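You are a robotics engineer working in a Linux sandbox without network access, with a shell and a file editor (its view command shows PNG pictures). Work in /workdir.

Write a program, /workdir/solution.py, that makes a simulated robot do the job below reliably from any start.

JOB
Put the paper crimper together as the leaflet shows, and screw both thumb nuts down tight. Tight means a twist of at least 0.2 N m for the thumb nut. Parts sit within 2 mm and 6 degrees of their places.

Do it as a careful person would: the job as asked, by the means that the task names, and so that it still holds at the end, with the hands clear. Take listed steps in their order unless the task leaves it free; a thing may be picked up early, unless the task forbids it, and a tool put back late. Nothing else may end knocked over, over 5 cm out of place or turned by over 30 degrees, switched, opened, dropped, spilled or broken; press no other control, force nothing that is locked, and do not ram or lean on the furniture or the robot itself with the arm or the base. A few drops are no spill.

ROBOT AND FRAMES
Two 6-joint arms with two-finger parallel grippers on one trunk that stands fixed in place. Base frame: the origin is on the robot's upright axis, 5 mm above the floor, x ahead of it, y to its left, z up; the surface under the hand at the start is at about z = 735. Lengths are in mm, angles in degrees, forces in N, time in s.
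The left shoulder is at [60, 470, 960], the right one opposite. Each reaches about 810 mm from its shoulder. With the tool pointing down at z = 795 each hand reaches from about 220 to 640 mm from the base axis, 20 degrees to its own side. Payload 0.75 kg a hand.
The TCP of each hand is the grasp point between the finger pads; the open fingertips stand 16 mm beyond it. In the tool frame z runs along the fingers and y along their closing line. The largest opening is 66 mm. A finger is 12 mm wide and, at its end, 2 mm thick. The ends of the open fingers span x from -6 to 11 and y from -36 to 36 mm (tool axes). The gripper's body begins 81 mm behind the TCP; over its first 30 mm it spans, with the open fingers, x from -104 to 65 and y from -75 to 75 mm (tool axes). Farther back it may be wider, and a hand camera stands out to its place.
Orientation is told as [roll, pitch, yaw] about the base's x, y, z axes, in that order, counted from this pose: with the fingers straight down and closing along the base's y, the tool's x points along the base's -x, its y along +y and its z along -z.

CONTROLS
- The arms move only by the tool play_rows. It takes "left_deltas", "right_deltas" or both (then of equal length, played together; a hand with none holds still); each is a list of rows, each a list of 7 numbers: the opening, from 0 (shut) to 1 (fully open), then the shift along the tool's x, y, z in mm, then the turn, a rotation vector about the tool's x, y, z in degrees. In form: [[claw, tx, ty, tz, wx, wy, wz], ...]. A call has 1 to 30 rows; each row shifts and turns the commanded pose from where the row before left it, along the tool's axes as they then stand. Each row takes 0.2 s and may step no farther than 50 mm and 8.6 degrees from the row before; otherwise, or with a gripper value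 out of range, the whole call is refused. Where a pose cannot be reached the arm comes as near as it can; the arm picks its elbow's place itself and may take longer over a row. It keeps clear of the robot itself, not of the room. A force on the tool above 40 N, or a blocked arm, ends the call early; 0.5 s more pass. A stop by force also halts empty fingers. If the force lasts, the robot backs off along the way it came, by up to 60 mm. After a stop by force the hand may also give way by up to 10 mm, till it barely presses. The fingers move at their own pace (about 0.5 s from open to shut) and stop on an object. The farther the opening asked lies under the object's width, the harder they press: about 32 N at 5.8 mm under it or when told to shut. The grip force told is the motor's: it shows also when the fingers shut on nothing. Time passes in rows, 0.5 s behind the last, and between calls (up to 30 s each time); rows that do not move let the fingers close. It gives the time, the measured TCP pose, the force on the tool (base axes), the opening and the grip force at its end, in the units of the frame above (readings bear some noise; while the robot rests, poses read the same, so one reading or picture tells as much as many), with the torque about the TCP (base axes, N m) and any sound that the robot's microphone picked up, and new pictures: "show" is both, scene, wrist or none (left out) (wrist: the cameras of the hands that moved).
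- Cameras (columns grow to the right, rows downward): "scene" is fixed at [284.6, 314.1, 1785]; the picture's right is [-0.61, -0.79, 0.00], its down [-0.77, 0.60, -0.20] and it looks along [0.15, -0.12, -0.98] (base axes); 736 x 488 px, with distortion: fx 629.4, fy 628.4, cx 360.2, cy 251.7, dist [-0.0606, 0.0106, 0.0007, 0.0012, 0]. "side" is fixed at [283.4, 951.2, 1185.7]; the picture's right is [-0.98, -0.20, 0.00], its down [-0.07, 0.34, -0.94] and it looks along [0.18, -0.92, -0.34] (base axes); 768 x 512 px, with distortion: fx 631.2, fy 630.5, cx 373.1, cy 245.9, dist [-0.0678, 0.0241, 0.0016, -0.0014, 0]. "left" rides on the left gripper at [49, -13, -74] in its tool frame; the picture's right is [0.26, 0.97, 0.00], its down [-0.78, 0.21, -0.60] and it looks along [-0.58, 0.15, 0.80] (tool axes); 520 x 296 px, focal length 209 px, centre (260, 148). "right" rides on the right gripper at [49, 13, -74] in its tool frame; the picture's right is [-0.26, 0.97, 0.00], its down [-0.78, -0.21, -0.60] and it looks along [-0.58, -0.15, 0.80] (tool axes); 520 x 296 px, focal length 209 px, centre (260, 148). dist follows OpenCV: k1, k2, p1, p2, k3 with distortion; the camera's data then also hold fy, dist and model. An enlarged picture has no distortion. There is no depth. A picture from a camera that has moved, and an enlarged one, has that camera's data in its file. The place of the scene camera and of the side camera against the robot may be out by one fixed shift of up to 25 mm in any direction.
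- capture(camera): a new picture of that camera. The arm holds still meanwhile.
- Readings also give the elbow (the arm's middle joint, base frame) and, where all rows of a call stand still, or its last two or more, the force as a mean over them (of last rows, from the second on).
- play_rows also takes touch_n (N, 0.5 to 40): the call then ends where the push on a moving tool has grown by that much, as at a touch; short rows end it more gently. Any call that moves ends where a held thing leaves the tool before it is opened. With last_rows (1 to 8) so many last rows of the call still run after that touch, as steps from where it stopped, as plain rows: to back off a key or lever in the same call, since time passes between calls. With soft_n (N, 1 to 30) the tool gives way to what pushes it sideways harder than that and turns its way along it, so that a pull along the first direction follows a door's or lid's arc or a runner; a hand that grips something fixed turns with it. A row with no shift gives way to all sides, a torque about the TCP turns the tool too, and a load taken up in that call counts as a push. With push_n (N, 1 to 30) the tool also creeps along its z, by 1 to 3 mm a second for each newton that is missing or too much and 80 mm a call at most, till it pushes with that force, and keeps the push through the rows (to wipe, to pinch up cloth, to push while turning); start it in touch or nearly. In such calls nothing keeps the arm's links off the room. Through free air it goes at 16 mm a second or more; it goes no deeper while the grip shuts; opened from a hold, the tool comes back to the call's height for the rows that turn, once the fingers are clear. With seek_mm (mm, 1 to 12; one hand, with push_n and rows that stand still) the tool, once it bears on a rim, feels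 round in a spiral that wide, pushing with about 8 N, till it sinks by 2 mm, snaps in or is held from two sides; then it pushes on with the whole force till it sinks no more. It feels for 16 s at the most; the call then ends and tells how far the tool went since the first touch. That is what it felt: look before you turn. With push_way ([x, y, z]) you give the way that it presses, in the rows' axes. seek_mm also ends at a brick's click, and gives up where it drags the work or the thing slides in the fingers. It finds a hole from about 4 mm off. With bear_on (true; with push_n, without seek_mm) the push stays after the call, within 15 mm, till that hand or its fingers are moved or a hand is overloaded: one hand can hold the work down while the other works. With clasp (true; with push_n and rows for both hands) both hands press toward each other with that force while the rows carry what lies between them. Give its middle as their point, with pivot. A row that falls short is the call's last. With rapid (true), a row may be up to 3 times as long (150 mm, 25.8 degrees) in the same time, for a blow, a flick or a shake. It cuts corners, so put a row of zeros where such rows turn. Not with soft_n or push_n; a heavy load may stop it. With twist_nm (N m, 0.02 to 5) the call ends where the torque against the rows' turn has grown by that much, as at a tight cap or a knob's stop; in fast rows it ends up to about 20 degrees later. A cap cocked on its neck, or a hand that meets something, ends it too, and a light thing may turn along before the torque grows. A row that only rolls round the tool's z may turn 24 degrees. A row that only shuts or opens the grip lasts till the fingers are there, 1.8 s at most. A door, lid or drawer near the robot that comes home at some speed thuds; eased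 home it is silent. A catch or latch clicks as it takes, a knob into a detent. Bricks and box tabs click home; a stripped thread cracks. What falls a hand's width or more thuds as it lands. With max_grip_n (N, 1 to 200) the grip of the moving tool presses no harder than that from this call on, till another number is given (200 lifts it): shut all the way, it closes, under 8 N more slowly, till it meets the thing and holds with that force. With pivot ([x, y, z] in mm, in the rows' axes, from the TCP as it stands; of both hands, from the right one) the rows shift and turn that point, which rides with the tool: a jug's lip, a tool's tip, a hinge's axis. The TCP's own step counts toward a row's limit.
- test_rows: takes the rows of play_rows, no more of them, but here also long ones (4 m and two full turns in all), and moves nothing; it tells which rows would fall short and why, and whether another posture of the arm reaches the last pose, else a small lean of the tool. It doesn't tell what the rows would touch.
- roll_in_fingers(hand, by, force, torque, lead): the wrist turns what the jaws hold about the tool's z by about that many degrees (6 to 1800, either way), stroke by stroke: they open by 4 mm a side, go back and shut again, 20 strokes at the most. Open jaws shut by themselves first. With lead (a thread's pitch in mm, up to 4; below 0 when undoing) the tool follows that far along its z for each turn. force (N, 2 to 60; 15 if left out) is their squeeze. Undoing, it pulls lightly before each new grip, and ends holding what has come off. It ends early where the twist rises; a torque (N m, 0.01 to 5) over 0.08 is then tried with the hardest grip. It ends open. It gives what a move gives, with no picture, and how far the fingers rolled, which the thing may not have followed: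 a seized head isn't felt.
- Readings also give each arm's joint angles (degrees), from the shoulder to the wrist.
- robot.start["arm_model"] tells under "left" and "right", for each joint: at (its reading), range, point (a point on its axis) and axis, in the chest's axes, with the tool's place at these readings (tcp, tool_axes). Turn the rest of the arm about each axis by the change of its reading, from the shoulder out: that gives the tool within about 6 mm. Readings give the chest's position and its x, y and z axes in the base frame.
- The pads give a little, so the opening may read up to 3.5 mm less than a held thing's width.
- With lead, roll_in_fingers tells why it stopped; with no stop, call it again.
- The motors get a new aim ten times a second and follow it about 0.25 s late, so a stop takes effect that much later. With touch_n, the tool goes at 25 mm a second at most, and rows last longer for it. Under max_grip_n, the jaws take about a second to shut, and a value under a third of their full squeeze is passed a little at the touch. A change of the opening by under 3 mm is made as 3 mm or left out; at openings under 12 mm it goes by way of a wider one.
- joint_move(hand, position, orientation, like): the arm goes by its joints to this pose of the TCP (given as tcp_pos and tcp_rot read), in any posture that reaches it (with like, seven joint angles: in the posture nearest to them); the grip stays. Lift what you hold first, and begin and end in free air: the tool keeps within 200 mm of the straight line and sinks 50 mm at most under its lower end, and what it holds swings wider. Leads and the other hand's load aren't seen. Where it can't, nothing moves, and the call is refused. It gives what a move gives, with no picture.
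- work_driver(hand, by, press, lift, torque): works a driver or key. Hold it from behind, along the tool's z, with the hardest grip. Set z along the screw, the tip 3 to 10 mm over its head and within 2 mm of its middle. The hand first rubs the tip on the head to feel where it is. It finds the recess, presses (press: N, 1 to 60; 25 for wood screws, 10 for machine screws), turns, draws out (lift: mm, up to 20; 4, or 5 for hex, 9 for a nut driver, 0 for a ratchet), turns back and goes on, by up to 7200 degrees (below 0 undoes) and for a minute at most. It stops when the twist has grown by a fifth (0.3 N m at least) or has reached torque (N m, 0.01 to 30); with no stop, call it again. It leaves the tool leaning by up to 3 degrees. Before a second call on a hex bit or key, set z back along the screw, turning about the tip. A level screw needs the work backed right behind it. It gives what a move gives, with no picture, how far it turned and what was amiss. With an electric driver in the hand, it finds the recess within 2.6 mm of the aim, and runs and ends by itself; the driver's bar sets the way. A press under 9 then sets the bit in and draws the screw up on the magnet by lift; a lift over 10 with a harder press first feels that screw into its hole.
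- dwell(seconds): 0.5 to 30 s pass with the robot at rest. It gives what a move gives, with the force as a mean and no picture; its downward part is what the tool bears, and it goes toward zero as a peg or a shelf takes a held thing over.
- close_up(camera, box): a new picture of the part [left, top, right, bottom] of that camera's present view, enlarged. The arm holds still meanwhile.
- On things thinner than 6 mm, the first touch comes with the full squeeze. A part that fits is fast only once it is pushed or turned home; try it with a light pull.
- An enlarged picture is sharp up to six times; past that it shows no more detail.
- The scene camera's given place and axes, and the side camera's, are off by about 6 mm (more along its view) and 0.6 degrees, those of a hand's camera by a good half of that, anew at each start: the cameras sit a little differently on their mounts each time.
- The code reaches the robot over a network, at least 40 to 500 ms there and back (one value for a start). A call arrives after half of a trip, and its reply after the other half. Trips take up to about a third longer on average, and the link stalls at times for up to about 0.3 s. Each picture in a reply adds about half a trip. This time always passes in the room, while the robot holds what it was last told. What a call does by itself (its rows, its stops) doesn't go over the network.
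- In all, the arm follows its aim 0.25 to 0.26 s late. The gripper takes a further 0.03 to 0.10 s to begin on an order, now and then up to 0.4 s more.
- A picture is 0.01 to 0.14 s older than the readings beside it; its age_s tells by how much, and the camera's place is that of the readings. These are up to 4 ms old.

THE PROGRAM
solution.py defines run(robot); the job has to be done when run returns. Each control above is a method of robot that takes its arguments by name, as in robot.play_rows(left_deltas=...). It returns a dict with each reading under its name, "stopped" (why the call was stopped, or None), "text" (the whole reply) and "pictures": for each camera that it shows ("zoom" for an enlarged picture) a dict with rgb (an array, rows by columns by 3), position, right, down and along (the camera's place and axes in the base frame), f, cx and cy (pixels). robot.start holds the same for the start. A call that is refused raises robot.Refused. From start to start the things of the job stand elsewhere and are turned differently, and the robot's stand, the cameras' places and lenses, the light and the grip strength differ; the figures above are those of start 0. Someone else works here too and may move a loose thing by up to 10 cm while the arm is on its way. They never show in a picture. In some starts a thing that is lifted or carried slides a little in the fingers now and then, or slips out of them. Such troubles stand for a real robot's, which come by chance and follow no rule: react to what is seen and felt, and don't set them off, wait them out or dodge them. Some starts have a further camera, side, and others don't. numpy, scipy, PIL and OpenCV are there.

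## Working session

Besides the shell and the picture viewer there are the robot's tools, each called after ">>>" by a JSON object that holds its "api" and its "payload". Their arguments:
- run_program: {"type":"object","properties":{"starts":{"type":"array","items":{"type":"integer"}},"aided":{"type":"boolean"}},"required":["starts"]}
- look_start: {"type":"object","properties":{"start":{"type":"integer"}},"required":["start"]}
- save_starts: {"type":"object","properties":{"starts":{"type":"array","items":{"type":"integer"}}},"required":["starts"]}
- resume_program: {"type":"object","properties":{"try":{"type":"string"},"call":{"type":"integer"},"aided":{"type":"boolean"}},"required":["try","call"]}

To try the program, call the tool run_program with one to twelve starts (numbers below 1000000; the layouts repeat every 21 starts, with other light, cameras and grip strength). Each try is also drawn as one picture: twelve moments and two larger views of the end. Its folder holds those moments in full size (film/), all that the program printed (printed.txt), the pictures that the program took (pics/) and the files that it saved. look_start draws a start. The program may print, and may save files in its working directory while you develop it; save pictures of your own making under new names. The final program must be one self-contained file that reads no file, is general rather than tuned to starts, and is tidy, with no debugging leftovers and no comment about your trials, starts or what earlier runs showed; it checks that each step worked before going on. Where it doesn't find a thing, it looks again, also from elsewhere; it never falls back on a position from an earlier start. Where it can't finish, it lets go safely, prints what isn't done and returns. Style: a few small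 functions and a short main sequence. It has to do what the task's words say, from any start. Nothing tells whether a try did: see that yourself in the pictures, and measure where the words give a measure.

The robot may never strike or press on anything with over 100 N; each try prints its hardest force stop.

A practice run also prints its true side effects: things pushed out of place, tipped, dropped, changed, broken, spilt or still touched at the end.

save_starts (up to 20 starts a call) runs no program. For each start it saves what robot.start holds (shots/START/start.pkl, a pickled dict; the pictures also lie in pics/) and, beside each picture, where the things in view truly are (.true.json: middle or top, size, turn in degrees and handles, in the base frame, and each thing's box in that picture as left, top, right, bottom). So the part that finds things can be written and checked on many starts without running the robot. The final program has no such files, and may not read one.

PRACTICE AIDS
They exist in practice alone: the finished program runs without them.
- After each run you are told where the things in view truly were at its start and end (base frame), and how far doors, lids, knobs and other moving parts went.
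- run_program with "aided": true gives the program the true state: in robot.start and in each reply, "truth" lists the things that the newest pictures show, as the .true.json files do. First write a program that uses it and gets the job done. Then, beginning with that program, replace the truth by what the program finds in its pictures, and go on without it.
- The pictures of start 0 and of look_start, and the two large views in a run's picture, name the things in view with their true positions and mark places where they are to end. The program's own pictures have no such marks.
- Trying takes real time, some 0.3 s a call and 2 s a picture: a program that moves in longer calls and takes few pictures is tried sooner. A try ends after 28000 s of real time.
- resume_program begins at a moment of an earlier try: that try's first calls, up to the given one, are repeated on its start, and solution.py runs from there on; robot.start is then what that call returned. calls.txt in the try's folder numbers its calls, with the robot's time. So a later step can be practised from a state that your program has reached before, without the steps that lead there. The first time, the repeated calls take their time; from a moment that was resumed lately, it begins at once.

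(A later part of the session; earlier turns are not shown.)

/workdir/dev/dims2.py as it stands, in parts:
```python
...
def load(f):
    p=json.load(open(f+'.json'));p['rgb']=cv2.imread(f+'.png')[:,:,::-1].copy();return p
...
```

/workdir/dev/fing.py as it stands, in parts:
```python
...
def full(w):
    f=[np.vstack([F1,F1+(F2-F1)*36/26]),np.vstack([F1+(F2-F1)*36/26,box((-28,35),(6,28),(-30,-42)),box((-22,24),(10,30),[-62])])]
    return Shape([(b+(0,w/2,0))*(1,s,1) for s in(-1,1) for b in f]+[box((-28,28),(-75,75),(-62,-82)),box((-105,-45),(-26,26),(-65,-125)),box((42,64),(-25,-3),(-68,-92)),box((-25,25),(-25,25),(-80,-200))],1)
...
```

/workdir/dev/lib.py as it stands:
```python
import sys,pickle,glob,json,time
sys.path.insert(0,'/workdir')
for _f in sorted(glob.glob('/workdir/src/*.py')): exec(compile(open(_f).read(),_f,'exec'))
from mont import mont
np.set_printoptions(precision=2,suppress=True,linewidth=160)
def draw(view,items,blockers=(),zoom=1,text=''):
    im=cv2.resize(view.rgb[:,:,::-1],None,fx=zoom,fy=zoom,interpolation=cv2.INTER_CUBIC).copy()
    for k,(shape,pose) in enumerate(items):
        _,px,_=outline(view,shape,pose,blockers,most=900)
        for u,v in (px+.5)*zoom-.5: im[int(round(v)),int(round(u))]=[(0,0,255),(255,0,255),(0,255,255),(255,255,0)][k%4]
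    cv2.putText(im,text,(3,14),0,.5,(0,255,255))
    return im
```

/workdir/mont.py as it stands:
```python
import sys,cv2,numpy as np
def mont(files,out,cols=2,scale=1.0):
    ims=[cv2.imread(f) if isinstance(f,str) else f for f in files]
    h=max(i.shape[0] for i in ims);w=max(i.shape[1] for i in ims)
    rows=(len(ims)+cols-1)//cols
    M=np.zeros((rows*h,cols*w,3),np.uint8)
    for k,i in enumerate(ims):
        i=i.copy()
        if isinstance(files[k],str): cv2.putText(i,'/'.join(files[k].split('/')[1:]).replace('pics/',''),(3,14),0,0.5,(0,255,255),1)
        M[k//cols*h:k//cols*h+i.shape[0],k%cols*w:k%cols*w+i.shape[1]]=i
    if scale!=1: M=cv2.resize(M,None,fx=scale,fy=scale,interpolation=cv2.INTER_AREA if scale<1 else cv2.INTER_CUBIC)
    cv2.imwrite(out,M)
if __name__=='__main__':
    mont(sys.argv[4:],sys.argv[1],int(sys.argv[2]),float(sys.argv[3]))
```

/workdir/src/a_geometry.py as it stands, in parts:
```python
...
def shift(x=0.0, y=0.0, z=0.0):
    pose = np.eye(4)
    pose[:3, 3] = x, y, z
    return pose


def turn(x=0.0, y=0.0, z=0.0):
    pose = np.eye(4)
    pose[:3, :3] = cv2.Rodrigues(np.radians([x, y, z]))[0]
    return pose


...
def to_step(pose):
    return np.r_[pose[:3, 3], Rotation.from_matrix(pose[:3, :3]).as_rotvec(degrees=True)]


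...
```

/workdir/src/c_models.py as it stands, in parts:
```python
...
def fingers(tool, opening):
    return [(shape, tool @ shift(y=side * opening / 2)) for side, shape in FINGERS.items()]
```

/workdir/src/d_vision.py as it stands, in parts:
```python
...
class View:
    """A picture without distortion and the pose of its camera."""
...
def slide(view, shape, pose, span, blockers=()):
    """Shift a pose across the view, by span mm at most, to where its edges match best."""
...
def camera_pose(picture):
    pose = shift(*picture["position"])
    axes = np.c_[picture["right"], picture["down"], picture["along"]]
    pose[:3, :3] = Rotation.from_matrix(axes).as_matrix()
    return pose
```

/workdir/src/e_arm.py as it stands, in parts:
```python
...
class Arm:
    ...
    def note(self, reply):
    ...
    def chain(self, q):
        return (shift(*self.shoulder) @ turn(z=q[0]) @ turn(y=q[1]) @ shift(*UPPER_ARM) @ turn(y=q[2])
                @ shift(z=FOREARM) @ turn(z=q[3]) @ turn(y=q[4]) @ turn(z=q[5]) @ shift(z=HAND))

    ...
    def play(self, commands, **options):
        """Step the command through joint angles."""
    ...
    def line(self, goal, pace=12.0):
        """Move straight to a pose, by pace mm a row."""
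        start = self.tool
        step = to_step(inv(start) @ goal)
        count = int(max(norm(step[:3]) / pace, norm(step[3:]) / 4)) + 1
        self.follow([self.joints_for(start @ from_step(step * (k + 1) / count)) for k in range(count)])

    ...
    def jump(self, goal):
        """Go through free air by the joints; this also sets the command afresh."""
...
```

>>> {"api": "run_program", "payload": {"starts": [0,3]}}

```text
start 0: the program ran to its end; ended at 127 s after 113 calls; force stops 0; side effects: none; picture: runs/010_start0/film.png
truly, at the start (base frame, mm): crimper frame middle [562.0, 288.0, 794.0], turned -94.0 degrees; drive roller middle [565.0, 66.0, 767.0], turned 87.0 degrees; upper roller middle [500.0, 76.0, 767.0], turned -84.0 degrees; bearing block middle [497.0, -111.0, 751.0], turned -7.0 degrees; bearing block middle [472.0, -69.0, 751.0], turned -72.0 degrees; top plate middle [432.0, 70.0, 759.0], turned -90.0 degrees; thumb nut middle [315.0, 104.0, 743.0], turned -107.0 degrees; thumb nut middle [344.0, -187.0, 743.0], turned -148.0 degrees; crimper parts board middle [506.0, 6.0, 755.0], turned -90.0 degrees; crimper leaflet middle [793.0, 250.0, 868.0], turned -97.0 degrees
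truly, at the end (base frame, mm): crimper frame middle [562.0, 288.0, 794.0], turned -94.0 degrees; drive roller middle [565.0, 66.0, 767.0], turned 87.0 degrees; upper roller middle [500.0, 76.0, 767.0], turned -84.0 degrees; bearing block middle [497.0, -111.0, 751.0], turned -7.0 degrees; bearing block middle [472.0, -69.0, 751.0], turned -72.0 degrees; top plate middle [432.0, 70.0, 759.0], turned -90.0 degrees; thumb nut middle [315.0, 104.0, 743.0], turned -107.0 degrees; thumb nut middle [344.0, -187.0, 743.0], turned -148.0 degrees; crimper leaflet middle [793.0, 250.0, 868.0], turned -97.0 degrees; crimper parts board middle [506.0, 6.0, 755.0], turned -90.0 degrees
0.5 [1.3 2.5 2.2 0.9 1.3 1.3 0.6 0.5 0.6 0.9 0.9 1.5 1.7] z [ 0.3 -1.2 -0.1 -0.6 -0.3  1.   0. ] r [0.2 0.3]
0.9 [0.7 1.3 1.4 0.6 0.6 1.2 0.9 0.3 1.6 0.2 0.2 0.4 1.6] z [-0.3 -0.2 -1.   0.4  0.1 -0.1 -1.1] r [0.3 0.5]
0.5 [0.5 1.2 1.  1.5 0.9 0.3 0.7 1.2 1.2 1.8 0.9 1.3 0.6] z [ 1.5 -1.  -1.4 -0.4  1.   1.  -0.7] r [0.6 0.3]
0.9 [1.2 1.4 2.2 2.  0.6 0.4 0.8 0.4 1.3 0.5 1.6 0.4 0.4] z [-1.3 -0.5 -0.4 -0.9 -0.6  1.   0. ] r [0.2 0.3]
0.5 [1.7 0.7 1.  0.7 0.7 1.4 1.2 1.  0.4 0.7 0.5 0.5 0.5] z [-0.2 -0.4  0.   0.4 -0.8 -1.2  1.8] r [0.5 0.2]
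0.9 [1.3 1.5 1.2 1.2 0.9 1.2 1.3 1.1 1.3 1.1 1.  0.8 0.6] z [ 0.5 -1.6  0.6  1.1 -2.3  2.3 -0.1] r [0.2 0.2]
0.5 [1.2 1.9 2.  1.6 0.9 1.5 1.1 1.2 1.8 0.8 0.9 0.9 0.8] z [ 2.2 -3.3 -1.6  0.4 -4.4 -1.8  0.1] r [0.5 0.2]
0.9 [1.  1.  0.1 0.5 1.7 2.1 1.3 1.3 1.3 1.3 0.1 0.4 1.7] z [ 2.  -3.  -0.7  0.8  0.2  0.6 -1.4] r [0.2 0.2]

start 3: the program ran to its end; ended at 126 s after 113 calls; force stops 0; side effects: none; picture: runs/010_start3/film.png
truly, at the start (base frame, mm): crimper frame middle [489.0, 314.0, 802.0], turned -77.0 degrees; drive roller middle [544.0, 117.0, 775.0], turned 102.0 degrees; upper roller middle [478.0, 115.0, 775.0], turned -86.0 degrees; bearing block middle [591.0, 119.0, 760.0], turned -178.0 degrees; bearing block middle [561.0, -156.0, 752.0], turned -40.0 degrees; top plate middle [412.0, 97.0, 767.0], turned -79.0 degrees; thumb nut middle [439.0, -158.0, 751.0], turned 33.0 degrees; thumb nut middle [567.0, 22.0, 759.0], turned -113.0 degrees; crimper parts board middle [496.0, 47.0, 763.0], turned -79.0 degrees
truly, at the end (base frame, mm): crimper frame middle [489.0, 314.0, 802.0], turned -77.0 degrees; drive roller middle [544.0, 117.0, 775.0], turned 102.0 degrees; upper roller middle [478.0, 115.0, 775.0], turned -86.0 degrees; bearing block middle [591.0, 119.0, 760.0], turned -178.0 degrees; bearing block middle [561.0, -156.0, 752.0], turned -40.0 degrees; top plate middle [412.0, 97.0, 767.0], turned -79.0 degrees; thumb nut middle [439.0, -158.0, 751.0], turned 33.0 degrees; thumb nut middle [567.0, 22.0, 759.0], turned -113.0 degrees; crimper parts board middle [496.0, 47.0, 763.0], turned -79.0 degrees; crimper leaflet middle [745.0, 332.0, 876.0], turned -89.0 degrees
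0.5 [0.9 0.5 1.2 0.9 1.4 1.8 1.8 0.9 1.9 0.4 1.3 0.5 1. ] z [-0.7  0.   1.5  1.  -0.2 -2.6 -1.3] r [0.2 0.4]
0.9 [0.6 0.2 0.3 0.7 0.3 1.1 1.4 1.  1.1 0.9 0.3 0.8 1. ] z [-0.9 -0.3 -0.1 -2.5 -0.1  0.  -2.1] r [0.7 0.4]
0.5 [0.8 0.4 0.7 0.8 0.8 0.4 0.8 1.5 1.8 0.2 0.5 0.6 1.9] z [ 0.5 -1.8  0.3  0.5 -0.5 -0.2  1.2] r [0.4 0.2]
0.9 [0.6 0.3 0.8 1.9 2.1 1.8 1.9 2.8 0.9 1.2 0.3 0.8 1.3] z [ 1.3 -0.3 -0.5 -0.   0.6 -0.6 -1.8] r [0.4 0.5]
0.5 [0.1 0.6 0.4 0.3 0.4 1.  0.5 0.7 0.9 0.6 1.2 1.  1.1] z [-0.4 -1.6  0.6 -0.5  1.8 -1.  -2.3] r [0.2 0.1]
0.9 [0.9 0.8 1.6 1.6 1.7 1.2 1.1 1.7 0.6 0.7 0.6 2.5 2.1] z [ 0.8 -1.  -0.8  0.9  1.6  0.1 -3. ] r [0.2 0.6]
0.5 [1.1 0.9 1.5 0.5 1.1 0.4 0.5 1.7 1.4 2.4 1.4 0.7 1. ] z [ 1.2 -0.4  1.3 -1.9  0.7 -0.6  0.5] r [0.7 0.6]
0.9 [1.3 0.6 0.7 0.7 0.7 0.7 1.7 2.2 1.4 0.5 1.2 0.9 1. ] z [-1.7  0.4 -1.1 -1.4 -0.1  0.5 -0.4] r [0.7 0.5]
```

```bash
cd /workdir/dev && python - <<'E'
from lib import *
np.set_printoptions(formatter={'float':lambda x:f'{x:5.2f}'})
for D,ks in(('010_start0',(0,6)),('010_start3',(3,))):
    log=pickle.load(open(f'../runs/{D}/log.pkl','rb'))
    for k,j,q0,c0,q1,c1,s,t,e in log:
        if k in ks: print(k,f'{j:2d}','dc',c1-c0,'dq',q1-q0,'lag',q1-c1,'e',e[:3])
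E
```

```text
0  0 dc [-0.35  0.00  0.47 -0.60 -0.63  0.00] dq [-0.25  0.25  0.48 -0.42 -0.77  0.38] lag [ 0.03  0.63 -0.36  0.13  0.41  0.08] e [-0.30 -2.44 -1.20]
0  1 dc [ 0.42  0.00  0.08  0.61 -0.07 -0.47] dq [ 0.46 -0.07  0.29  0.21 -0.21 -0.10] lag [ 0.07  0.56 -0.14 -0.27  0.27  0.45] e [ 0.70  2.06 -0.10]
0  2 dc [-0.45  0.00  0.00  0.00  0.00 -0.11] dq [-0.24  0.03 -0.03  0.21  0.02 -0.20] lag [ 0.29  0.59 -0.18 -0.06  0.29  0.36] e [ 0.30  0.86 -0.20]
0  3 dc [-0.02  0.00  0.00 -0.49  0.00  0.00] dq [-0.16 -0.08  0.51 -0.11 -0.45 -0.23] lag [ 0.14  0.52  0.34  0.33 -0.15  0.13] e [-1.30 -0.34 -2.10]
0  4 dc [ 0.39  0.00 -0.78 -0.05  0.33  0.49] dq [ 0.05  0.02 -0.29 -0.02  0.47  0.16] lag [-0.19  0.53  0.83  0.35 -0.01 -0.20] e [-1.30  0.06 -0.80]
0  5 dc [ 0.04  0.00 -0.09 -0.04 -0.54  0.00] dq [ 0.14  0.05 -0.12 -0.27 -0.35  0.23] lag [-0.09  0.58  0.80  0.12  0.17  0.03] e [ 0.50 -0.34 -0.60]
0  6 dc [-0.35  0.00 -0.10  0.60  0.72 -0.48] dq [-0.04 -0.01  0.02  0.21  0.01 -0.11] lag [ 0.22  0.57  0.92 -0.27 -0.54  0.40] e [ 0.50  0.06 -0.60]
0  7 dc [-0.01  0.00 -0.05  0.00  0.14  0.00] dq [-0.06 -0.05  0.09  0.08  0.17 -0.08] lag [ 0.18  0.51  1.06 -0.19 -0.50  0.32] e [-0.50  0.26 -0.60]
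0  8 dc [ 0.34  0.36  1.07 -0.51 -0.87  0.00] dq [-0.01  0.17  0.05 -0.02 -0.03 -0.20] lag [-0.16  0.33  0.04  0.29  0.34  0.12] e [-0.90  0.26 -0.30]
0  9 dc [ 0.02  0.11  0.19 -0.04 -0.45  0.46] dq [ 0.02  0.09 -0.00 -0.17 -0.50  0.07] lag [-0.17  0.30 -0.15  0.16  0.29 -0.27] e [ 0.50 -0.74  1.00]
0 10 dc [ 0.01  0.14  0.28  0.55 -0.36  0.07] dq [ 0.11  0.04  0.30  0.23 -0.52  0.43] lag [-0.06  0.21 -0.13 -0.15  0.14  0.09] e [ 1.30  0.76  1.20]
0 11 dc [-0.36  0.19  0.22 -0.57 -0.26 -0.65] dq [-0.32  0.37  0.03 -0.04  0.00 -0.81] lag [-0.02  0.39 -0.32  0.37  0.39 -0.07] e [-0.30 -1.64  0.00]
6  0 dc [ 0.39  2.70  0.43 -0.25 -0.55  0.56] dq [ 0.01  0.08  1.53 -0.12 -1.53 -0.06] lag [-0.31  0.04  0.88  0.17 -0.59 -0.48] e [-1.76 -0.63 -3.30]
6  1 dc [ 0.06  0.20 -1.18  0.54  0.64  0.09] dq [ 0.20  0.28 -0.43  0.34  0.53  0.52] lag [-0.18  0.12  1.63 -0.03 -0.71 -0.06] e [-0.46  1.97 -1.60]
6  2 dc [-0.35  0.00 -0.17 -0.63  0.03 -0.67] dq [-0.11  0.25 -0.62 -0.63  0.34 -0.56] lag [ 0.07  0.37  1.18 -0.03 -0.40  0.05] e [-0.66 -1.43 -0.70]
6  3 dc [ 0.34  0.00 -0.27  0.68  0.33  0.61] dq [ 0.00  0.04 -0.06  0.73  0.06  0.24] lag [-0.26  0.41  1.39  0.02 -0.67 -0.32] e [ 0.54  0.77 -0.80]
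6  4 dc [ 0.02  0.00 -0.11 -0.68  0.15  0.00] dq [ 0.05  0.23 -0.95 -0.54  0.82  0.17] lag [-0.23  0.64  0.55  0.15 -0.01 -0.15] e [ 1.04 -1.13  2.00]
6  5 dc [-0.33 -2.49  1.79  0.59 -1.35 -0.51] dq [ 0.02 -0.34  1.15  0.39 -1.14 -0.07] lag [ 0.11  2.78 -0.08 -0.05  0.21  0.29] e [ 0.84  0.67 -0.80]
6  6 dc [-0.02 -0.08  0.07 -0.60  0.00 -0.06] dq [-0.09 -0.15  0.13 -0.38 -0.16 -0.40] lag [ 0.04  2.72 -0.02  0.17  0.05 -0.05] e [-0.06 -1.23 -0.10]
6  7 dc [ 0.35  0.00  0.00  0.59  0.49  0.64] dq [ 0.10 -0.04 -0.02  0.58  0.29  0.46] lag [-0.21  2.67 -0.04  0.16 -0.16 -0.23] e [ 0.54  1.67  0.40]
6  8 dc [-0.34  2.59  0.21 -0.70 -0.88 -0.59] dq [-0.03  0.62  0.24 -0.67 -0.69 -0.27] lag [ 0.10  0.70 -0.01  0.19  0.03  0.08] e [-0.16 -0.83 -4.40]
6  9 dc [ 0.00  0.00 -1.36  0.63  1.07  0.00] dq [ 0.01 -0.08  0.02  0.26  0.32 -0.05] lag [ 0.11  0.62  1.37 -0.19 -0.72  0.03] e [-0.66  0.57 -1.80]
6 10 dc [-0.01  0.00  1.18  0.00 -1.00  0.55] dq [-0.04  0.06 -0.14  0.20  0.13  0.01] lag [ 0.08  0.68  0.05  0.02  0.40 -0.50] e [-0.36  0.77  0.40]
6 11 dc [ 0.33  0.00  0.38 -0.50 -0.63  0.07] dq [ 0.03 -0.05  0.54 -0.17 -1.14  0.26] lag [-0.23  0.63  0.21  0.34 -0.11 -0.30] e [ 0.74 -0.23  0.10]
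3  0 dc [-0.34  2.73  0.24  0.00 -0.32  0.00] dq [-0.03  0.44  0.20  0.02 -0.19  0.07] lag [ 0.21  0.07 -0.00  0.05  0.21  0.05] e [-0.19  0.18 -0.30]
3  1 dc [ 0.00  0.08  0.22 -0.25 -0.42  0.00] dq [-0.05  0.21  0.09 -0.14 -0.25 -0.10] lag [ 0.16  0.21 -0.13  0.16  0.37 -0.06] e [-0.29 -0.72 -0.50]
3  2 dc [ 0.33  0.00 -1.01  0.58  0.64  0.00] dq [ 0.17  0.06 -0.12  0.39  0.22  0.14] lag [-0.00  0.27  0.76 -0.03 -0.05  0.08] e [ 0.31  1.88 -0.40]
3  3 dc [-0.42  0.00 -0.08 -0.77  0.00  0.00] dq [-0.27 -0.02 -0.28 -0.53  0.20  0.01] lag [ 0.15  0.24  0.55  0.22  0.15  0.09] e [-0.09 -2.12  1.20]
3  4 dc [ 0.46  0.00  1.13  0.70 -0.52  0.00] dq [ 0.27  0.09  0.64  0.35 -0.48  0.15] lag [-0.05  0.33  0.06 -0.14  0.19  0.24] e [-0.79  1.58 -2.70]
3  5 dc [-0.42  0.00 -1.40 -0.61  0.92 -0.25] dq [-0.34 -0.08 -0.41 -0.10  0.45 -0.31] lag [ 0.03  0.25  1.04  0.37 -0.28  0.18] e [-1.09 -1.62 -0.00]
3  6 dc [ 0.53  0.00  0.00  0.00 -0.68  0.00] dq [ 0.45  0.03 -0.45 -0.36 -0.28  0.07] lag [-0.06  0.28  0.59  0.01  0.12  0.25] e [ 2.81 -0.22  2.00]
3  7 dc [-0.51  0.00  0.88  0.48  0.65  0.00] dq [-0.11 -0.06  0.51  0.27  0.21  0.00] lag [ 0.35  0.22  0.23 -0.21 -0.31  0.25] e [-0.39  0.78 -0.00]
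3  8 dc [-0.10  0.00  0.42  0.07 -1.28  0.00] dq [-0.20  0.11  0.10  0.08 -0.62 -0.03] lag [ 0.24  0.32 -0.08 -0.20  0.35  0.23] e [ 0.61 -1.02  0.60]
3  9 dc [ 0.41  0.00  0.48  0.00 -0.50  0.00] dq [ 0.08  0.01  0.64 -0.05 -0.78  0.10] lag [-0.08  0.33  0.08 -0.25  0.08  0.33] e [ 0.11 -0.32 -0.60]
3 10 dc [ 0.00  0.28  0.06 -0.00 -0.08  0.00] dq [-0.02  0.16  0.02  0.39 -0.01 -0.56] lag [-0.10  0.21  0.04  0.14  0.14 -0.23] e [ 0.21  0.78  0.00]
3 11 dc [ 0.01  0.13  0.20 -0.80 -0.35  0.56] dq [ 0.01  0.48 -0.03 -0.65 -0.07  0.74] lag [-0.10  0.56 -0.18  0.29  0.43 -0.06] e [-0.59 -1.12 -1.80]
```

```bash
cd /workdir && cat > solution.py <<'E'
import sys; sys.path.insert(0,'/workdir/dev')
from lib import *
import lib
def run(robot):
    L,R=Arm(robot,'left'),Arm(robot,'right');R.jump(shift(300,-540,960)@DOWN)
    fr=robot.start['truth'][0];F=shift(fr['centre'][0],fr['centre'][1],fr['foot_top_z'][0])@turn(z=fr['yaw']);log=[]
    g=F@shift(0,-10,160)@turn(z=90)@DOWN
    L.jump(shift(z=40)@g);L.line(g)
    def rec(tag,cmds):
        poses=[L.chain(q) for q in [L.command]+cmds];rows=[[1.,*(to_step(inv(a)@b).round(7)+0.).tolist()] for a,b in zip(poses,poses[1:])]
        r=L.note(robot.play_rows(left_deltas=rows));L.command=cmds[-1]
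        log.append((tag,L.command,L.chain(L.command),L.read_pose,L.joints,np.array(r['left_joint angles']),robot.close_up(camera='left',box=[120,10,400,170])['pictures']['zoom']))
    for k in range(5): rec('zero',[L.command]*2)
    for k in range(6): rec('tiny6',[L.command+np.eye(6)[5]*.01]*2)
    for j,d,n in((0,.07,10),(0,-.07,12),(1,.1,10),(4,.15,10),(3,.15,8)):
        for k in range(n): rec(f'j{j+1} {d}',[L.command+np.eye(6)[j]*d]*2)
    for k in range(3): rec('zero',[L.command]*6)
    pickle.dump((F,L.eye,log),open('log.pkl','wb'))
E
```

```text
(no output)
```

>>> {"api": "run_program", "payload": {"starts": [3]}}

```text
start 3: the program crashed; ended at 2 s after 1 calls; force stops 0; side effects: none; picture: runs/011_start3/film.png
truly, at the start (base frame, mm): crimper frame middle [489.0, 314.0, 802.0], turned -77.0 degrees; drive roller middle [544.0, 117.0, 775.0], turned 102.0 degrees; upper roller middle [478.0, 115.0, 775.0], turned -86.0 degrees; bearing block middle [591.0, 119.0, 760.0], turned -178.0 degrees; bearing block middle [561.0, -156.0, 752.0], turned -40.0 degrees; top plate middle [412.0, 97.0, 767.0], turned -79.0 degrees; thumb nut middle [439.0, -158.0, 751.0], turned 33.0 degrees; thumb nut middle [567.0, 22.0, 759.0], turned -113.0 degrees; crimper parts board middle [496.0, 47.0, 763.0], turned -79.0 degrees
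truly, at the end (base frame, mm): crimper frame middle [489.0, 314.0, 802.0], turned -77.0 degrees; drive roller middle [544.0, 117.0, 775.0], turned 102.0 degrees; upper roller middle [478.0, 115.0, 775.0], turned -86.0 degrees; bearing block middle [591.0, 119.0, 760.0], turned -178.0 degrees; bearing block middle [561.0, -156.0, 752.0], turned -40.0 degrees; top plate middle [412.0, 97.0, 767.0], turned -79.0 degrees; thumb nut middle [439.0, -158.0, 751.0], turned 33.0 degrees; thumb nut middle [567.0, 22.0, 759.0], turned -113.0 degrees; crimper parts board middle [496.0, 47.0, 763.0], turned -79.0 degrees
Traceback (most recent call last):
  File "solution.py", line 6, in run
    fr=robot.start['truth'][0];F=shift(fr['centre'][0],fr['centre'][1],fr['foot_top_z'][0])@turn(z=fr['yaw']);log=[]
       ~~~~~~~~~~~^^^^^^^^^
KeyError: 'truth'
```

```bash
cd /workdir/dev && cat > noise.py <<'E'
from lib import *
np.set_printoptions(formatter={'float':lambda x:f'{x:5.2f}'})
F,eye,log=pickle.load(open(sys.argv[1],'rb'));X=None
for tag,c,Tc,T,q,qr,pc in log:
    v=View(pc,T@eye);b=fingers(T,66)
    first=X is None
    X,sc=fit([v],FRAME,slide(v,FRAME,F,30,b) if first else X,b,reaches=(20,20,12,12,8,5,3,2,2))
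    if first: X0,T0,Tc0,qr0,C0=X,T,Tc,qr,camera_pose(pc)
    true=X0@inv(X)@T
    print(f'{tag:8s} cmd',to_step(inv(Tc0)@Tc)[:3],'read',to_step(inv(T0)@T),'true',to_step(inv(T0)@true),'q',*[f'{x*10:3.0f}' for x in np.delete(qr-qr0,2)])
E
python noise.py ../runs/011_start3/log.pkl
```

```text
Traceback (most recent call last):
  File "/workdir/dev/noise.py", line 3, in <module>
    F,eye,log=pickle.load(open(sys.argv[1],'rb'));X=None
                          ~~~~^^^^^^^^^^^^^^^^^^
FileNotFoundError: [Errno 2] No such file or directory: '../runs/011_start3/log.pkl'
```

>>> {"api": "run_program", "payload": {"starts": [3], "aided": true}}

```text
start 3: the program ran to its end; ended at 92 s after 131 calls; force stops 0; side effects: none; picture: runs/012_start3/film.png
truly, at the start (base frame, mm): crimper frame middle [489.0, 314.0, 802.0], turned -77.0 degrees; drive roller middle [544.0, 117.0, 775.0], turned 102.0 degrees; upper roller middle [478.0, 115.0, 775.0], turned -86.0 degrees; bearing block middle [591.0, 119.0, 760.0], turned -178.0 degrees; bearing block middle [561.0, -156.0, 752.0], turned -40.0 degrees; top plate middle [412.0, 97.0, 767.0], turned -79.0 degrees; thumb nut middle [439.0, -158.0, 751.0], turned 33.0 degrees; thumb nut middle [567.0, 22.0, 759.0], turned -113.0 degrees; crimper parts board middle [496.0, 47.0, 763.0], turned -79.0 degrees
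truly, at the end (base frame, mm): crimper frame middle [489.0, 314.0, 802.0], turned -77.0 degrees; drive roller middle [544.0, 117.0, 775.0], turned 102.0 degrees; upper roller middle [478.0, 115.0, 775.0], turned -86.0 degrees; bearing block middle [591.0, 119.0, 760.0], turned -178.0 degrees; bearing block middle [561.0, -156.0, 752.0], turned -40.0 degrees; top plate middle [412.0, 97.0, 767.0], turned -79.0 degrees; thumb nut middle [439.0, -158.0, 751.0], turned 33.0 degrees; thumb nut middle [567.0, 22.0, 759.0], turned -113.0 degrees; crimper leaflet middle [745.0, 332.0, 876.0], turned -89.0 degrees; crimper parts board middle [496.0, 47.0, 763.0], turned -79.0 degrees
```

```bash
cd /workdir/dev && python noise.py ../runs/012_start3/log.pkl
```

```text
zero     cmd [ 0.00  0.00  0.00] read [ 0.00  0.00  0.00  0.00 -0.00  0.00] true [ 0.00 -0.00  0.00 -0.00 -0.00 -0.00] q   0   0   0   0   0   0
zero     cmd [ 0.00  0.00  0.00] read [ 0.00  0.00  0.00  0.00 -0.00  0.00] true [-0.00  0.01  0.02 -0.00  0.00 -0.00] q   0   0   0   0   0   0
zero     cmd [ 0.00  0.00  0.00] read [ 0.00  0.00  0.00  0.00 -0.00  0.00] true [ 0.01  0.00  0.02 -0.00 -0.00 -0.01] q   0   0   0   0   0   0
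zero     cmd [ 0.00  0.00  0.00] read [ 0.00  0.00  0.00  0.00 -0.00  0.00] true [ 0.02 -0.01  0.02 -0.01 -0.01  0.01] q   0   0   0   0   0   0
zero     cmd [ 0.00  0.00  0.00] read [ 0.10  0.02  0.00  0.00 -0.00  0.00] true [ 0.02  0.01  0.05 -0.00 -0.01 -0.00] q   0   0   0   0   0   0
tiny6    cmd [ 0.00  0.00  0.00] read [ 0.10  0.02  0.00  0.00 -0.00  0.00] true [ 0.04  0.00  0.05 -0.01 -0.01  0.02] q   0   0   0   0   0   0
tiny6    cmd [ 0.00  0.00  0.00] read [ 0.10  0.02  0.00  0.00 -0.00  0.00] true [ 0.03 -0.01  0.03 -0.02 -0.01 -0.00] q   0   0   0   0   0   0
tiny6    cmd [ 0.00  0.00  0.00] read [ 0.93  0.42  0.90 -0.10  0.20  0.00] true [ 0.88  0.51  0.84 -0.10  0.17 -0.03] q   0   0   2   0   0   0
tiny6    cmd [ 0.00  0.00  0.00] read [ 0.96  0.73  1.70 -0.10  0.20  0.00] true [ 1.12  0.61  1.51 -0.07  0.12  0.03] q   0   0   4   0  -2   0
tiny6    cmd [ 0.00  0.00  0.00] read [ 1.06  0.76  1.70 -0.10  0.20  0.00] true [ 1.12  0.61  1.54 -0.07  0.12  0.01] q   0   0   4   0  -2   0
tiny6    cmd [ 0.00  0.00  0.00] read [ 1.06  0.76  1.70 -0.10  0.20  0.00] true [ 1.12  0.60  1.55 -0.07  0.12  0.00] q   0   0   4   0  -2   0
j1 0.07  cmd [-0.30  0.46  0.00] read [ 0.96  0.73  1.70 -0.10  0.20  0.00] true [ 1.12  0.62  1.57 -0.08  0.11  0.01] q   0   0   4   0  -2   0
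j1 0.07  cmd [-0.60  0.92  0.00] read [ 0.53  1.25  1.50 -0.10  0.20  0.00] true [ 0.66  1.39  1.79 -0.06  0.15  0.02] q  -1   0   4   0  -2  -2
j1 0.07  cmd [-0.91  1.37  0.01] read [-0.01  2.26  2.90 -0.10  0.10 -0.30] true [ 0.14  2.51  3.03 -0.04  0.05 -0.21] q  -2   0   6  -1  -6   0
j1 0.07  cmd [-1.21  1.83  0.01] read [-0.01  2.26  2.90 -0.10  0.10 -0.30] true [ 0.13  2.47  3.00 -0.07  0.06 -0.22] q  -2   0   6  -1  -6   0
j1 0.07  cmd [-1.51  2.29  0.01] read [-0.01  2.26  2.90 -0.10  0.10 -0.30] true [ 0.14  2.49  3.02 -0.06  0.05 -0.20] q  -2   0   6  -1  -6   0
j1 0.07  cmd [-1.81  2.75  0.01] read [-0.81  3.51  3.20 -0.10  0.10 -0.40] true [-0.56  3.68  3.11 -0.08  0.06 -0.39] q  -4   0   6  -1  -6   0
j1 0.07  cmd [-2.11  3.21  0.02] read [-0.81  3.51  3.20 -0.10  0.10 -0.40] true [-0.55  3.69  3.14 -0.07  0.06 -0.38] q  -4   0   6  -1  -6   0
j1 0.07  cmd [-2.40  3.67  0.02] read [-1.53  4.88  2.80 -0.10  0.10 -0.50] true [-1.23  4.89  3.21 -0.10  0.05 -0.46] q  -6   0   6  -1  -6  -1
j1 0.07  cmd [-2.70  4.13  0.02] read [-1.53  4.88  2.80 -0.10  0.10 -0.50] true [-1.26  4.87  3.18 -0.11  0.06 -0.48] q  -6   0   6  -1  -6  -1
j1 0.07  cmd [-3.00  4.59  0.02] read [-2.03  5.69  3.10 -0.10  0.10 -0.50] true [-1.76  5.78  3.28 -0.07  0.08 -0.43] q  -7   0   6  -1  -6  -3
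j1 -0.07 cmd [-2.70  4.13  0.02] read [-2.03  5.69  3.10 -0.10  0.10 -0.50] true [-1.75  5.75  3.29 -0.09  0.07 -0.46] q  -7   0   6  -1  -6  -3
j1 -0.07 cmd [-2.40  3.67  0.02] read [-2.03  5.69  3.10 -0.10  0.10 -0.50] true [-1.73  5.78  3.29 -0.08  0.06 -0.44] q  -7   0   6  -1  -6  -3
j1 -0.07 cmd [-2.11  3.21  0.02] read [-2.03  5.69  3.10 -0.10  0.10 -0.50] true [-1.75  5.76  3.29 -0.08  0.07 -0.45] q  -7   0   6  -1  -6  -3
j1 -0.07 cmd [-1.81  2.75  0.01] read [-1.86  5.42  3.10 -0.10  0.10 -0.50] true [-1.52  5.47  3.28 -0.08  0.04 -0.44] q  -7   0   6  -1  -6  -2
j1 -0.07 cmd [-1.51  2.29  0.01] read [-1.86  5.42  3.10 -0.10  0.10 -0.50] true [-1.51  5.48  3.29 -0.07  0.04 -0.43] q  -7   0   6  -1  -6  -2
j1 -0.07 cmd [-1.21  1.83  0.01] read [-1.28  4.22  3.00 -0.10  0.10 -0.50] true [-0.90  4.35  3.19 -0.08  0.06 -0.46] q  -5   0   6  -1  -6  -1
j1 -0.07 cmd [-0.91  1.37  0.01] read [-1.28  4.22  3.00 -0.10  0.10 -0.50] true [-0.89  4.35  3.17 -0.08  0.05 -0.46] q  -5   0   6  -1  -6  -1
j1 -0.07 cmd [-0.60  0.92  0.00] read [-0.55  3.26  3.10 -0.10  0.10 -0.50] true [-0.26  3.25  3.10 -0.07  0.06 -0.47] q  -3   0   6  -1  -6   1
j1 -0.07 cmd [-0.30  0.46  0.00] read [-0.40  3.50  3.40 -0.20  0.10 -0.30] true [-0.03  3.47  3.45 -0.10  0.07 -0.29] q  -3   0   7  -1  -6   0
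j1 -0.07 cmd [ 0.00  0.00  0.00] read [-0.40  3.50  3.40 -0.20  0.10 -0.30] true [-0.06  3.45  3.47 -0.10  0.09 -0.30] q  -3   0   7  -1  -6   0
j1 -0.07 cmd [ 0.30 -0.46 -0.00] read [ 0.42  2.15  3.50 -0.20  0.10 -0.20] true [ 0.65  2.23  3.51 -0.12  0.03 -0.16] q  -2   0   7  -1  -7   0
j1 -0.07 cmd [ 0.61 -0.91 -0.00] read [ 1.23  1.31  3.50 -0.10  0.10 -0.10] true [ 1.30  1.06  3.44 -0.10  0.01 -0.03] q   0   0   7  -1  -7   0
j2 0.1   cmd [ 0.69 -0.86  0.78] read [ 0.96  1.15  3.60 -0.10  0.00 -0.10] true [ 1.04  0.86  3.50 -0.04 -0.09  0.02] q   0   0   7  -1  -8   0
j2 0.1   cmd [ 0.78 -0.80  1.56] read [ 1.08  1.07  4.20 -0.10  0.00 -0.10] true [ 1.37  1.03  4.05 -0.06 -0.04 -0.02] q   0   0   8  -1  -9   0
j2 0.1   cmd [ 0.87 -0.75  2.34] read [ 1.25  1.21  4.20 -0.40 -0.10 -0.10] true [ 1.43  1.11  3.97 -0.30 -0.13 -0.07] q   1   0   9  -4  -8   3
j2 0.1   cmd [ 0.96 -0.69  3.13] read [ 1.28  1.11  4.20 -0.40 -0.10 -0.10] true [ 1.44  1.11  3.99 -0.31 -0.14 -0.05] q   1   0   9  -4  -8   3
j2 0.1   cmd [ 1.06 -0.63  3.91] read [ 1.25  1.21  5.40 -0.50  0.00 -0.10] true [ 1.66  1.17  5.18 -0.39 -0.01 -0.06] q   1   2   9  -4  -8   3
j2 0.1   cmd [ 1.15 -0.57  4.69] read [ 2.31  1.97  7.60 -0.80  0.50 -0.10] true [ 2.95  1.83  7.48 -0.71  0.45 -0.07] q   1   4   9  -4  -5   3
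j2 0.1   cmd [ 1.24 -0.52  5.47] read [ 2.31  1.97  7.60 -0.80  0.50 -0.10] true [ 2.96  1.83  7.46 -0.72  0.45 -0.07] q   1   4   9  -4  -5   3
j2 0.1   cmd [ 1.34 -0.46  6.25] read [ 2.40  1.99  8.10 -0.80  0.50 -0.10] true [ 3.05  1.84  8.01 -0.77  0.50 -0.08] q   1   5   9  -4  -5   3
j2 0.1   cmd [ 1.44 -0.39  7.04] read [ 2.48  2.11  8.30 -0.80  0.60 -0.10] true [ 3.10  1.86  8.21 -0.77  0.53 -0.02] q   1   5   9  -4  -5   3
j2 0.1   cmd [ 1.53 -0.33  7.82] read [ 1.79  1.54  8.30 -0.70  0.40 -0.10] true [ 2.46  1.48  8.20 -0.63  0.35 -0.03] q   1   5   9  -4  -7   3
j5 0.15  cmd [ 1.97 -0.04  7.81] read [ 2.84  2.30  9.60 -0.90  0.70 -0.09] true [ 3.31  1.92  9.59 -0.85  0.66 -0.04] q   1   7   9  -4  -5   3
j5 0.15  cmd [ 2.40  0.25  7.80] read [ 2.84  2.30  9.60 -0.90  0.70 -0.09] true [ 3.31  1.90  9.57 -0.86  0.66 -0.05] q   1   7   9  -4  -5   3
j5 0.15  cmd [ 2.84  0.54  7.78] read [ 2.84  2.30  9.60 -0.90  0.70 -0.09] true [ 3.31  1.92  9.58 -0.85  0.67 -0.04] q   1   7   9  -4  -5   3
j5 0.15  cmd [ 3.27  0.83  7.77] read [ 3.97  2.76 10.11 -1.10  1.00 -0.09] true [ 4.34  2.61 10.08 -1.06  0.98 -0.01] q   1   8   9  -4  -2   3
j5 0.15  cmd [ 3.70  1.12  7.75] read [ 3.97  2.76 10.11 -1.10  1.00 -0.09] true [ 4.32  2.59 10.06 -1.07  0.98 -0.05] q   1   8   9  -4  -2   3
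j5 0.15  cmd [ 4.14  1.41  7.74] read [ 4.96  3.81 10.11 -1.40  1.40 -0.08] true [ 5.66  3.46 10.06 -1.34  1.35 -0.06] q   1   8   9  -4   2   3
j5 0.15  cmd [ 4.57  1.70  7.72] read [ 4.96  3.81 10.11 -1.40  1.40 -0.08] true [ 5.66  3.46 10.05 -1.34  1.35 -0.07] q   1   8   9  -4   2   3
j5 0.15  cmd [ 5.01  2.00  7.70] read [ 4.96  3.81 10.11 -1.40  1.40 -0.08] true [ 5.66  3.47 10.06 -1.33  1.35 -0.06] q   1   8   9  -4   2   3
j5 0.15  cmd [ 5.44  2.29  7.68] read [ 6.23  4.51 10.41 -1.70  1.80 -0.17] true [ 6.99  4.34 10.82 -1.60  1.75 -0.04] q   1   9   9  -4   6   3
j5 0.15  cmd [ 5.87  2.58  7.66] read [ 6.23  4.51 10.61 -1.70  1.80 -0.17] true [ 6.99  4.38 10.83 -1.59  1.76 -0.01] q   1   9   9  -4   6   3
j4 0.15  cmd [ 5.60  2.98  7.66] read [ 6.23  4.51 10.61 -1.70  1.80 -0.17] true [ 7.00  4.37 10.82 -1.59  1.75 -0.01] q   1   9   9  -4   6   3
j4 0.15  cmd [ 5.33  3.39  7.66] read [ 6.23  4.51 10.61 -1.70  1.80 -0.17] true [ 6.98  4.35 10.83 -1.60  1.76 -0.02] q   1   9   9  -4   6   3
j4 0.15  cmd [ 5.05  3.80  7.65] read [ 6.60  6.03 10.81 -2.10  1.90  0.13] true [ 7.16  5.69 10.77 -1.96  1.83  0.26] q   1   9   9  -8   9   2
j4 0.15  cmd [ 4.78  4.20  7.65] read [ 6.41  5.99 11.61 -2.10  1.90  0.13] true [ 7.29  5.73 11.49 -2.02  1.89  0.27] q   1  10   8  -8   9   2
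j4 0.15  cmd [ 4.51  4.61  7.64] read [ 6.26  6.16 11.61 -2.10  1.90  0.13] true [ 7.20  5.87 11.49 -2.03  1.90  0.23] q   1  10   9  -8   9   2
j4 0.15  cmd [ 4.23  5.01  7.64] read [ 5.49  7.31 11.51 -2.40  1.69  0.34] true [ 6.17  7.01 11.47 -2.34  1.65  0.47] q   1  10   9 -12   8   1
j4 0.15  cmd [ 3.96  5.42  7.63] read [ 5.46  7.41 11.51 -2.50  1.59  0.33] true [ 6.15  7.05 11.43 -2.38  1.62  0.47] q   1  10   9 -12   8   1
j4 0.15  cmd [ 3.68  5.82  7.62] read [ 5.30  7.68 11.51 -2.50  1.59  0.33] true [ 5.96  7.30 11.45 -2.39  1.64  0.45] q   1  10   8 -13   8   1
zero     cmd [ 3.68  5.82  7.62] read [ 5.30  7.68 11.51 -2.50  1.59  0.33] true [ 5.96  7.32 11.48 -2.38  1.63  0.46] q   1  10   8 -13   8   1
zero     cmd [ 3.68  5.82  7.62] read [ 5.30  7.68 11.51 -2.50  1.59  0.33] true [ 5.97  7.29 11.44 -2.40  1.63  0.45] q   1  10   8 -13   8   1
zero     cmd [ 3.68  5.82  7.62] read [ 5.30  7.68 11.51 -2.50  1.59  0.33] true [ 5.96  7.31 11.45 -2.39  1.64  0.45] q   1  10   8 -13   8   1
```

```bash
cd /workdir/dev && python -c "import matplotlib; print(matplotlib.__version__)"; cat > plot.py <<'E'
import cv2,numpy as np
def scatter(x,y,xr,yr,title='',c=None,size=420,grid=.5):
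    im=np.full((size,size,3),255,np.uint8);P=lambda a,b:(int((a-xr[0])/(xr[1]-xr[0])*size),int(size-(b-yr[0])/(yr[1]-yr[0])*size))
    for g in np.arange(-40,41)*grid:
        col=(120,)*3 if g==0 else (220,)*3
        cv2.line(im,P(g,yr[0]),P(g,yr[1]),col);cv2.line(im,P(xr[0],g),P(xr[1],g),col)
    for k,(a,b) in enumerate(zip(x,y)): cv2.circle(im,P(a,b),2,[(200,0,0),(0,0,220),(0,160,0),(0,0,0),(200,0,200)][0 if c is None else int(c[k])],-1)
    cv2.putText(im,f'{title} grid {grid}',(4,14),0,.5,(0,0,0));return im
E
python - <<'E'
from lib import *
from plot import *
log=sum([pickle.load(open(f'../runs/{D}/log.pkl','rb')) for D in('010_start0','010_start3')],[])
x=np.array([l[2]-l[5] for l in log]);y=np.array([l[4]-l[5] for l in log]);c=np.arange(len(log))//96
R=[(-.7,.7),(-.5,3.5),(-1.5,2.5),(-1.2,1.2),(-1.5,1.5),(-1.2,1.2)]
mont([scatter(x[:,j],y[:,j],R[j],R[j],f'j{j+1}',c,grid=.2) for j in range(6)],'/workdir/v/a.png',3)
E
```

```text
Traceback (most recent call last):
  File "<string>", line 1, in <module>
    import matplotlib; print(matplotlib.__version__)
    ^^^^^^^^^^^^^^^^^
ModuleNotFoundError: No module named 'matplotlib'
```

View /workdir/v/a.png

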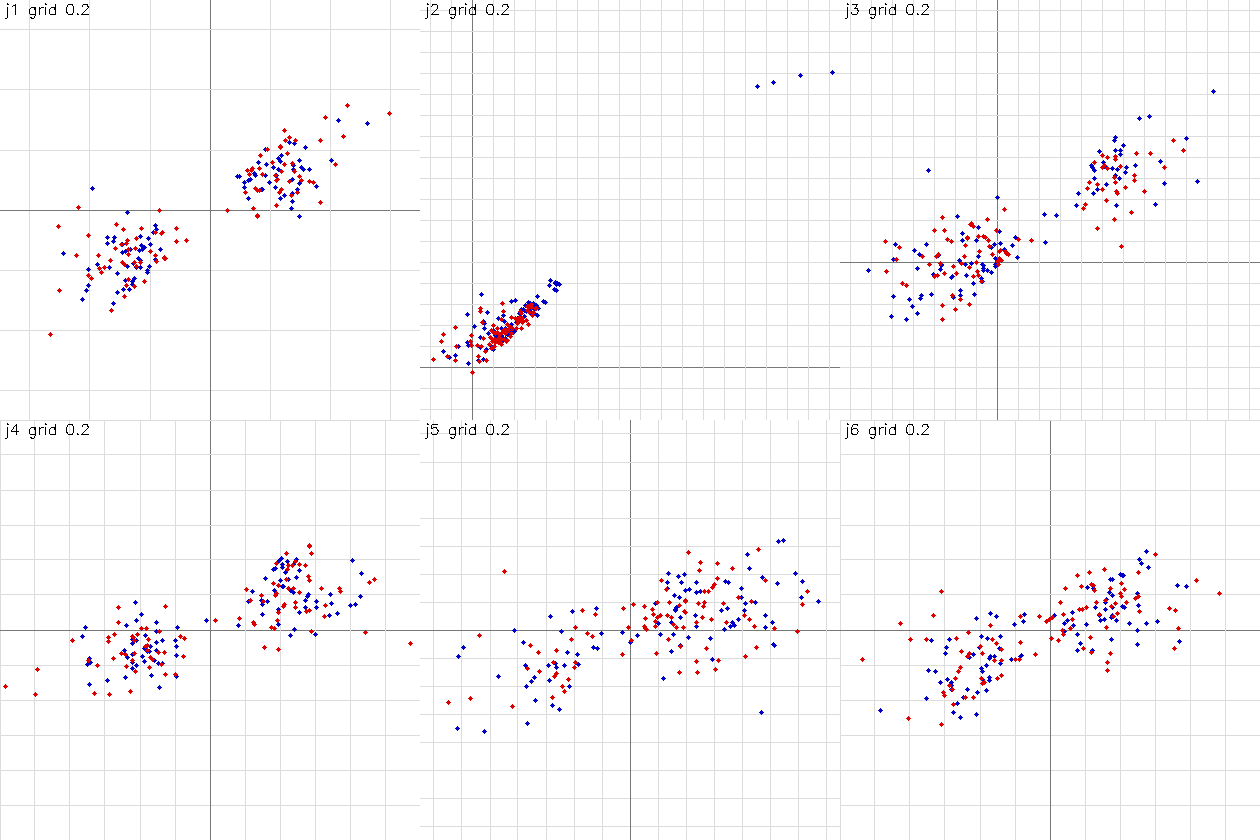

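```bash
cd /workdir && cat runs/008_start0/solution.py; head -c 2500 runs/008_start0/printed.txt
```

```text
import sys; sys.path.insert(0,'/workdir/dev')
from kin import *
def run(robot):
    log=[];fr=robot.start['truth'][0];assert fr['name']=='crimper frame'
    T0=shift(fr['centre'][0],fr['centre'][1],fr['foot_top_z'][0])@turn(z=fr['yaw'])
    p=[fr['centre'][0]-15,fr['centre'][1],fr['centre'][2]+115]
    robot.joint_move(hand='right',position=[300,-400,980],orientation=[0,0,0])
    robot.joint_move(hand='left',position=[p[0],p[1],p[2]+60],orientation=[0,0,0])
    robot.joint_move(hand='left',position=p,orientation=[0,0,0]);st={'T':shift(*p)@DOWN};q0=ik(st['T'])
    def go(tag,qs,pic=True):
        rows=[]
        for q in qs:
            T=fk(q);rows.append([1.,*map(float,to_step(inv(st['T'])@T))]);st['T']=T
        r=robot.play_rows(left_deltas=rows)
        if not pic: return
        pc=robot.close_up(camera='left',box=[120,10,400,170])['pictures']['zoom']
        v=View(pc,camera_pose(pc));X=st.get('X');X,s=fit([v],FRAME,slide(v,FRAME,T0,20) if X is None else X,fingers(tcp(r,'left'),60));st['X']=X
        log.append(dict(tag=tag,cmd=qs[-1],tcp=tcp(r,'left'),cam=v.pose,X=X,s=s,F=r['left_contact_force'],M=r['left_wrist_torque'],T0=T0))
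    sp=np.array([.03,.08,.08,.05,.05,.05])
    for k in list(range(35))+list(range(35,-5,-1)): go('ramp',[q0+sp*k])
    for sg in (1,-1):
      for k in range(6): go('rep%d'%sg,[q0-sg*np.array([.5,2,2,1,1,1])*f for f in (1,1,.66,.33,.1,0)])
    for k in range(8):
        go('x',[q0+np.random.default_rng(k).uniform(-1.5,1.5,6)]*2,False)
        go('dith',[q0+np.array([.3,1,1,.5,.5,.5])*f*(-1)**i for i,f in enumerate(np.linspace(1.3,0,12))])
    pickle.dump(log,open('log.pkl','wb'))
```

```bash
cd /workdir && cat > solution.py <<'E'
import sys; sys.path.insert(0,'/workdir/dev')
from lib import *
def run(robot):
    np.set_printoptions(formatter={'float':lambda x:f'{x:5.2f}'})
    L,R=Arm(robot,'left'),Arm(robot,'right');R.jump(shift(300,-540,960)@DOWN)
    L.jump(shift(480,290,920)@DOWN);q0=L.command;rng=np.random.default_rng(0);log={}
    B=np.array([.8,3.4,2,1.4,1.4,1.4]);W=np.eye(6)[5];C=np.array([.15,1,.5,.25,.25,.25])
    S={'1row':[B,B,B,0*B],'4rows':[B,B,B,.75*B,.5*B,.25*B,0*B],'slow':[B,B,B]+[B*f for f in(.5,.3,.2,.15,.1,.05,0)],
       'wait':[B,B,B]+[0*B]*8,'roll':[B,B,B,0*B,0*B,3*W,-3*W,3*W,-3*W,3*W,0*B],'smallroll':[B,B,B,0*B,0*B]+[.2*W,-.2*W]*4+[0*B],'same':[B,B,B,0*B]}
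    for n,seq in S.items():
        e=[];p=[]
        for k in range(14):
            g=q0+rng.uniform(-.3,.3,6)*(n!='same');L.play([g-b for b in seq]);e.append(L.joints-g);p.append((L.read_pose-L.chain(g))[:3,3])
        log[n]=e;print(f'{n:9s}',np.mean(e,0),np.std(e,0),np.std(p,0))
    pickle.dump(log,open('log.pkl','wb'))
E
```

```text
(no output)
```

>>> {"api": "run_program", "payload": {"starts": [3], "aided": true}}

```text
start 3: the program ran to its end; ended at 241 s after 100 calls; force stops 0; side effects: none; picture: runs/013_start3/film.png
truly, at the start (base frame, mm): crimper frame middle [489.0, 314.0, 802.0], turned -77.0 degrees; drive roller middle [544.0, 117.0, 775.0], turned 102.0 degrees; upper roller middle [478.0, 115.0, 775.0], turned -86.0 degrees; bearing block middle [591.0, 119.0, 760.0], turned -178.0 degrees; bearing block middle [561.0, -156.0, 752.0], turned -40.0 degrees; top plate middle [412.0, 97.0, 767.0], turned -79.0 degrees; thumb nut middle [439.0, -158.0, 751.0], turned 33.0 degrees; thumb nut middle [567.0, 22.0, 759.0], turned -113.0 degrees; crimper parts board middle [496.0, 47.0, 763.0], turned -79.0 degrees
truly, at the end (base frame, mm): crimper frame middle [489.0, 314.0, 802.0], turned -77.0 degrees; drive roller middle [544.0, 117.0, 775.0], turned 102.0 degrees; upper roller middle [478.0, 115.0, 775.0], turned -86.0 degrees; bearing block middle [591.0, 119.0, 760.0], turned -178.0 degrees; bearing block middle [561.0, -156.0, 752.0], turned -40.0 degrees; top plate middle [412.0, 97.0, 767.0], turned -79.0 degrees; thumb nut middle [439.0, -158.0, 751.0], turned 33.0 degrees; thumb nut middle [567.0, 22.0, 759.0], turned -113.0 degrees; crimper leaflet middle [745.0, 332.0, 876.0], turned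 -89.0 degrees; crimper parts board middle [496.0, 47.0, 763.0], turned -79.0 degrees
1row      [-0.18  0.12 -0.11 -0.17 -0.27 -0.14] [ 0.20  0.14  0.31  0.10  0.27  0.24] [ 1.10  1.22  1.09]
4rows     [-0.13  0.13  0.09 -0.13 -0.25 -0.05] [ 0.09  0.14  0.18  0.10  0.14  0.13] [ 0.49  0.65  0.52]
slow      [-0.11  0.18  0.22  0.03 -0.31 -0.32] [ 0.08  0.11  0.12  0.07  0.14  0.18] [ 0.61  0.61  0.80]
wait      [ 0.08  0.14  0.31  0.04 -0.24 -0.15] [ 0.11  0.21  0.30  0.11  0.22  0.21] [ 0.99  1.13  0.83]
roll      [ 0.09  0.40  0.36  0.13  0.01 -0.36] [ 0.09  0.16  0.15  0.08  0.09  0.18] [ 0.59  0.55  0.94]
smallroll [ 0.05  0.26  0.39  0.07 -0.17 -0.14] [ 0.09  0.21  0.27  0.11  0.17  0.12] [ 0.91  0.49  0.86]
same      [-0.00 -0.10  0.29  0.03 -0.19 -0.24] [ 0.18  0.21  0.41  0.13  0.25  0.21] [ 1.19  1.36  0.93]
```

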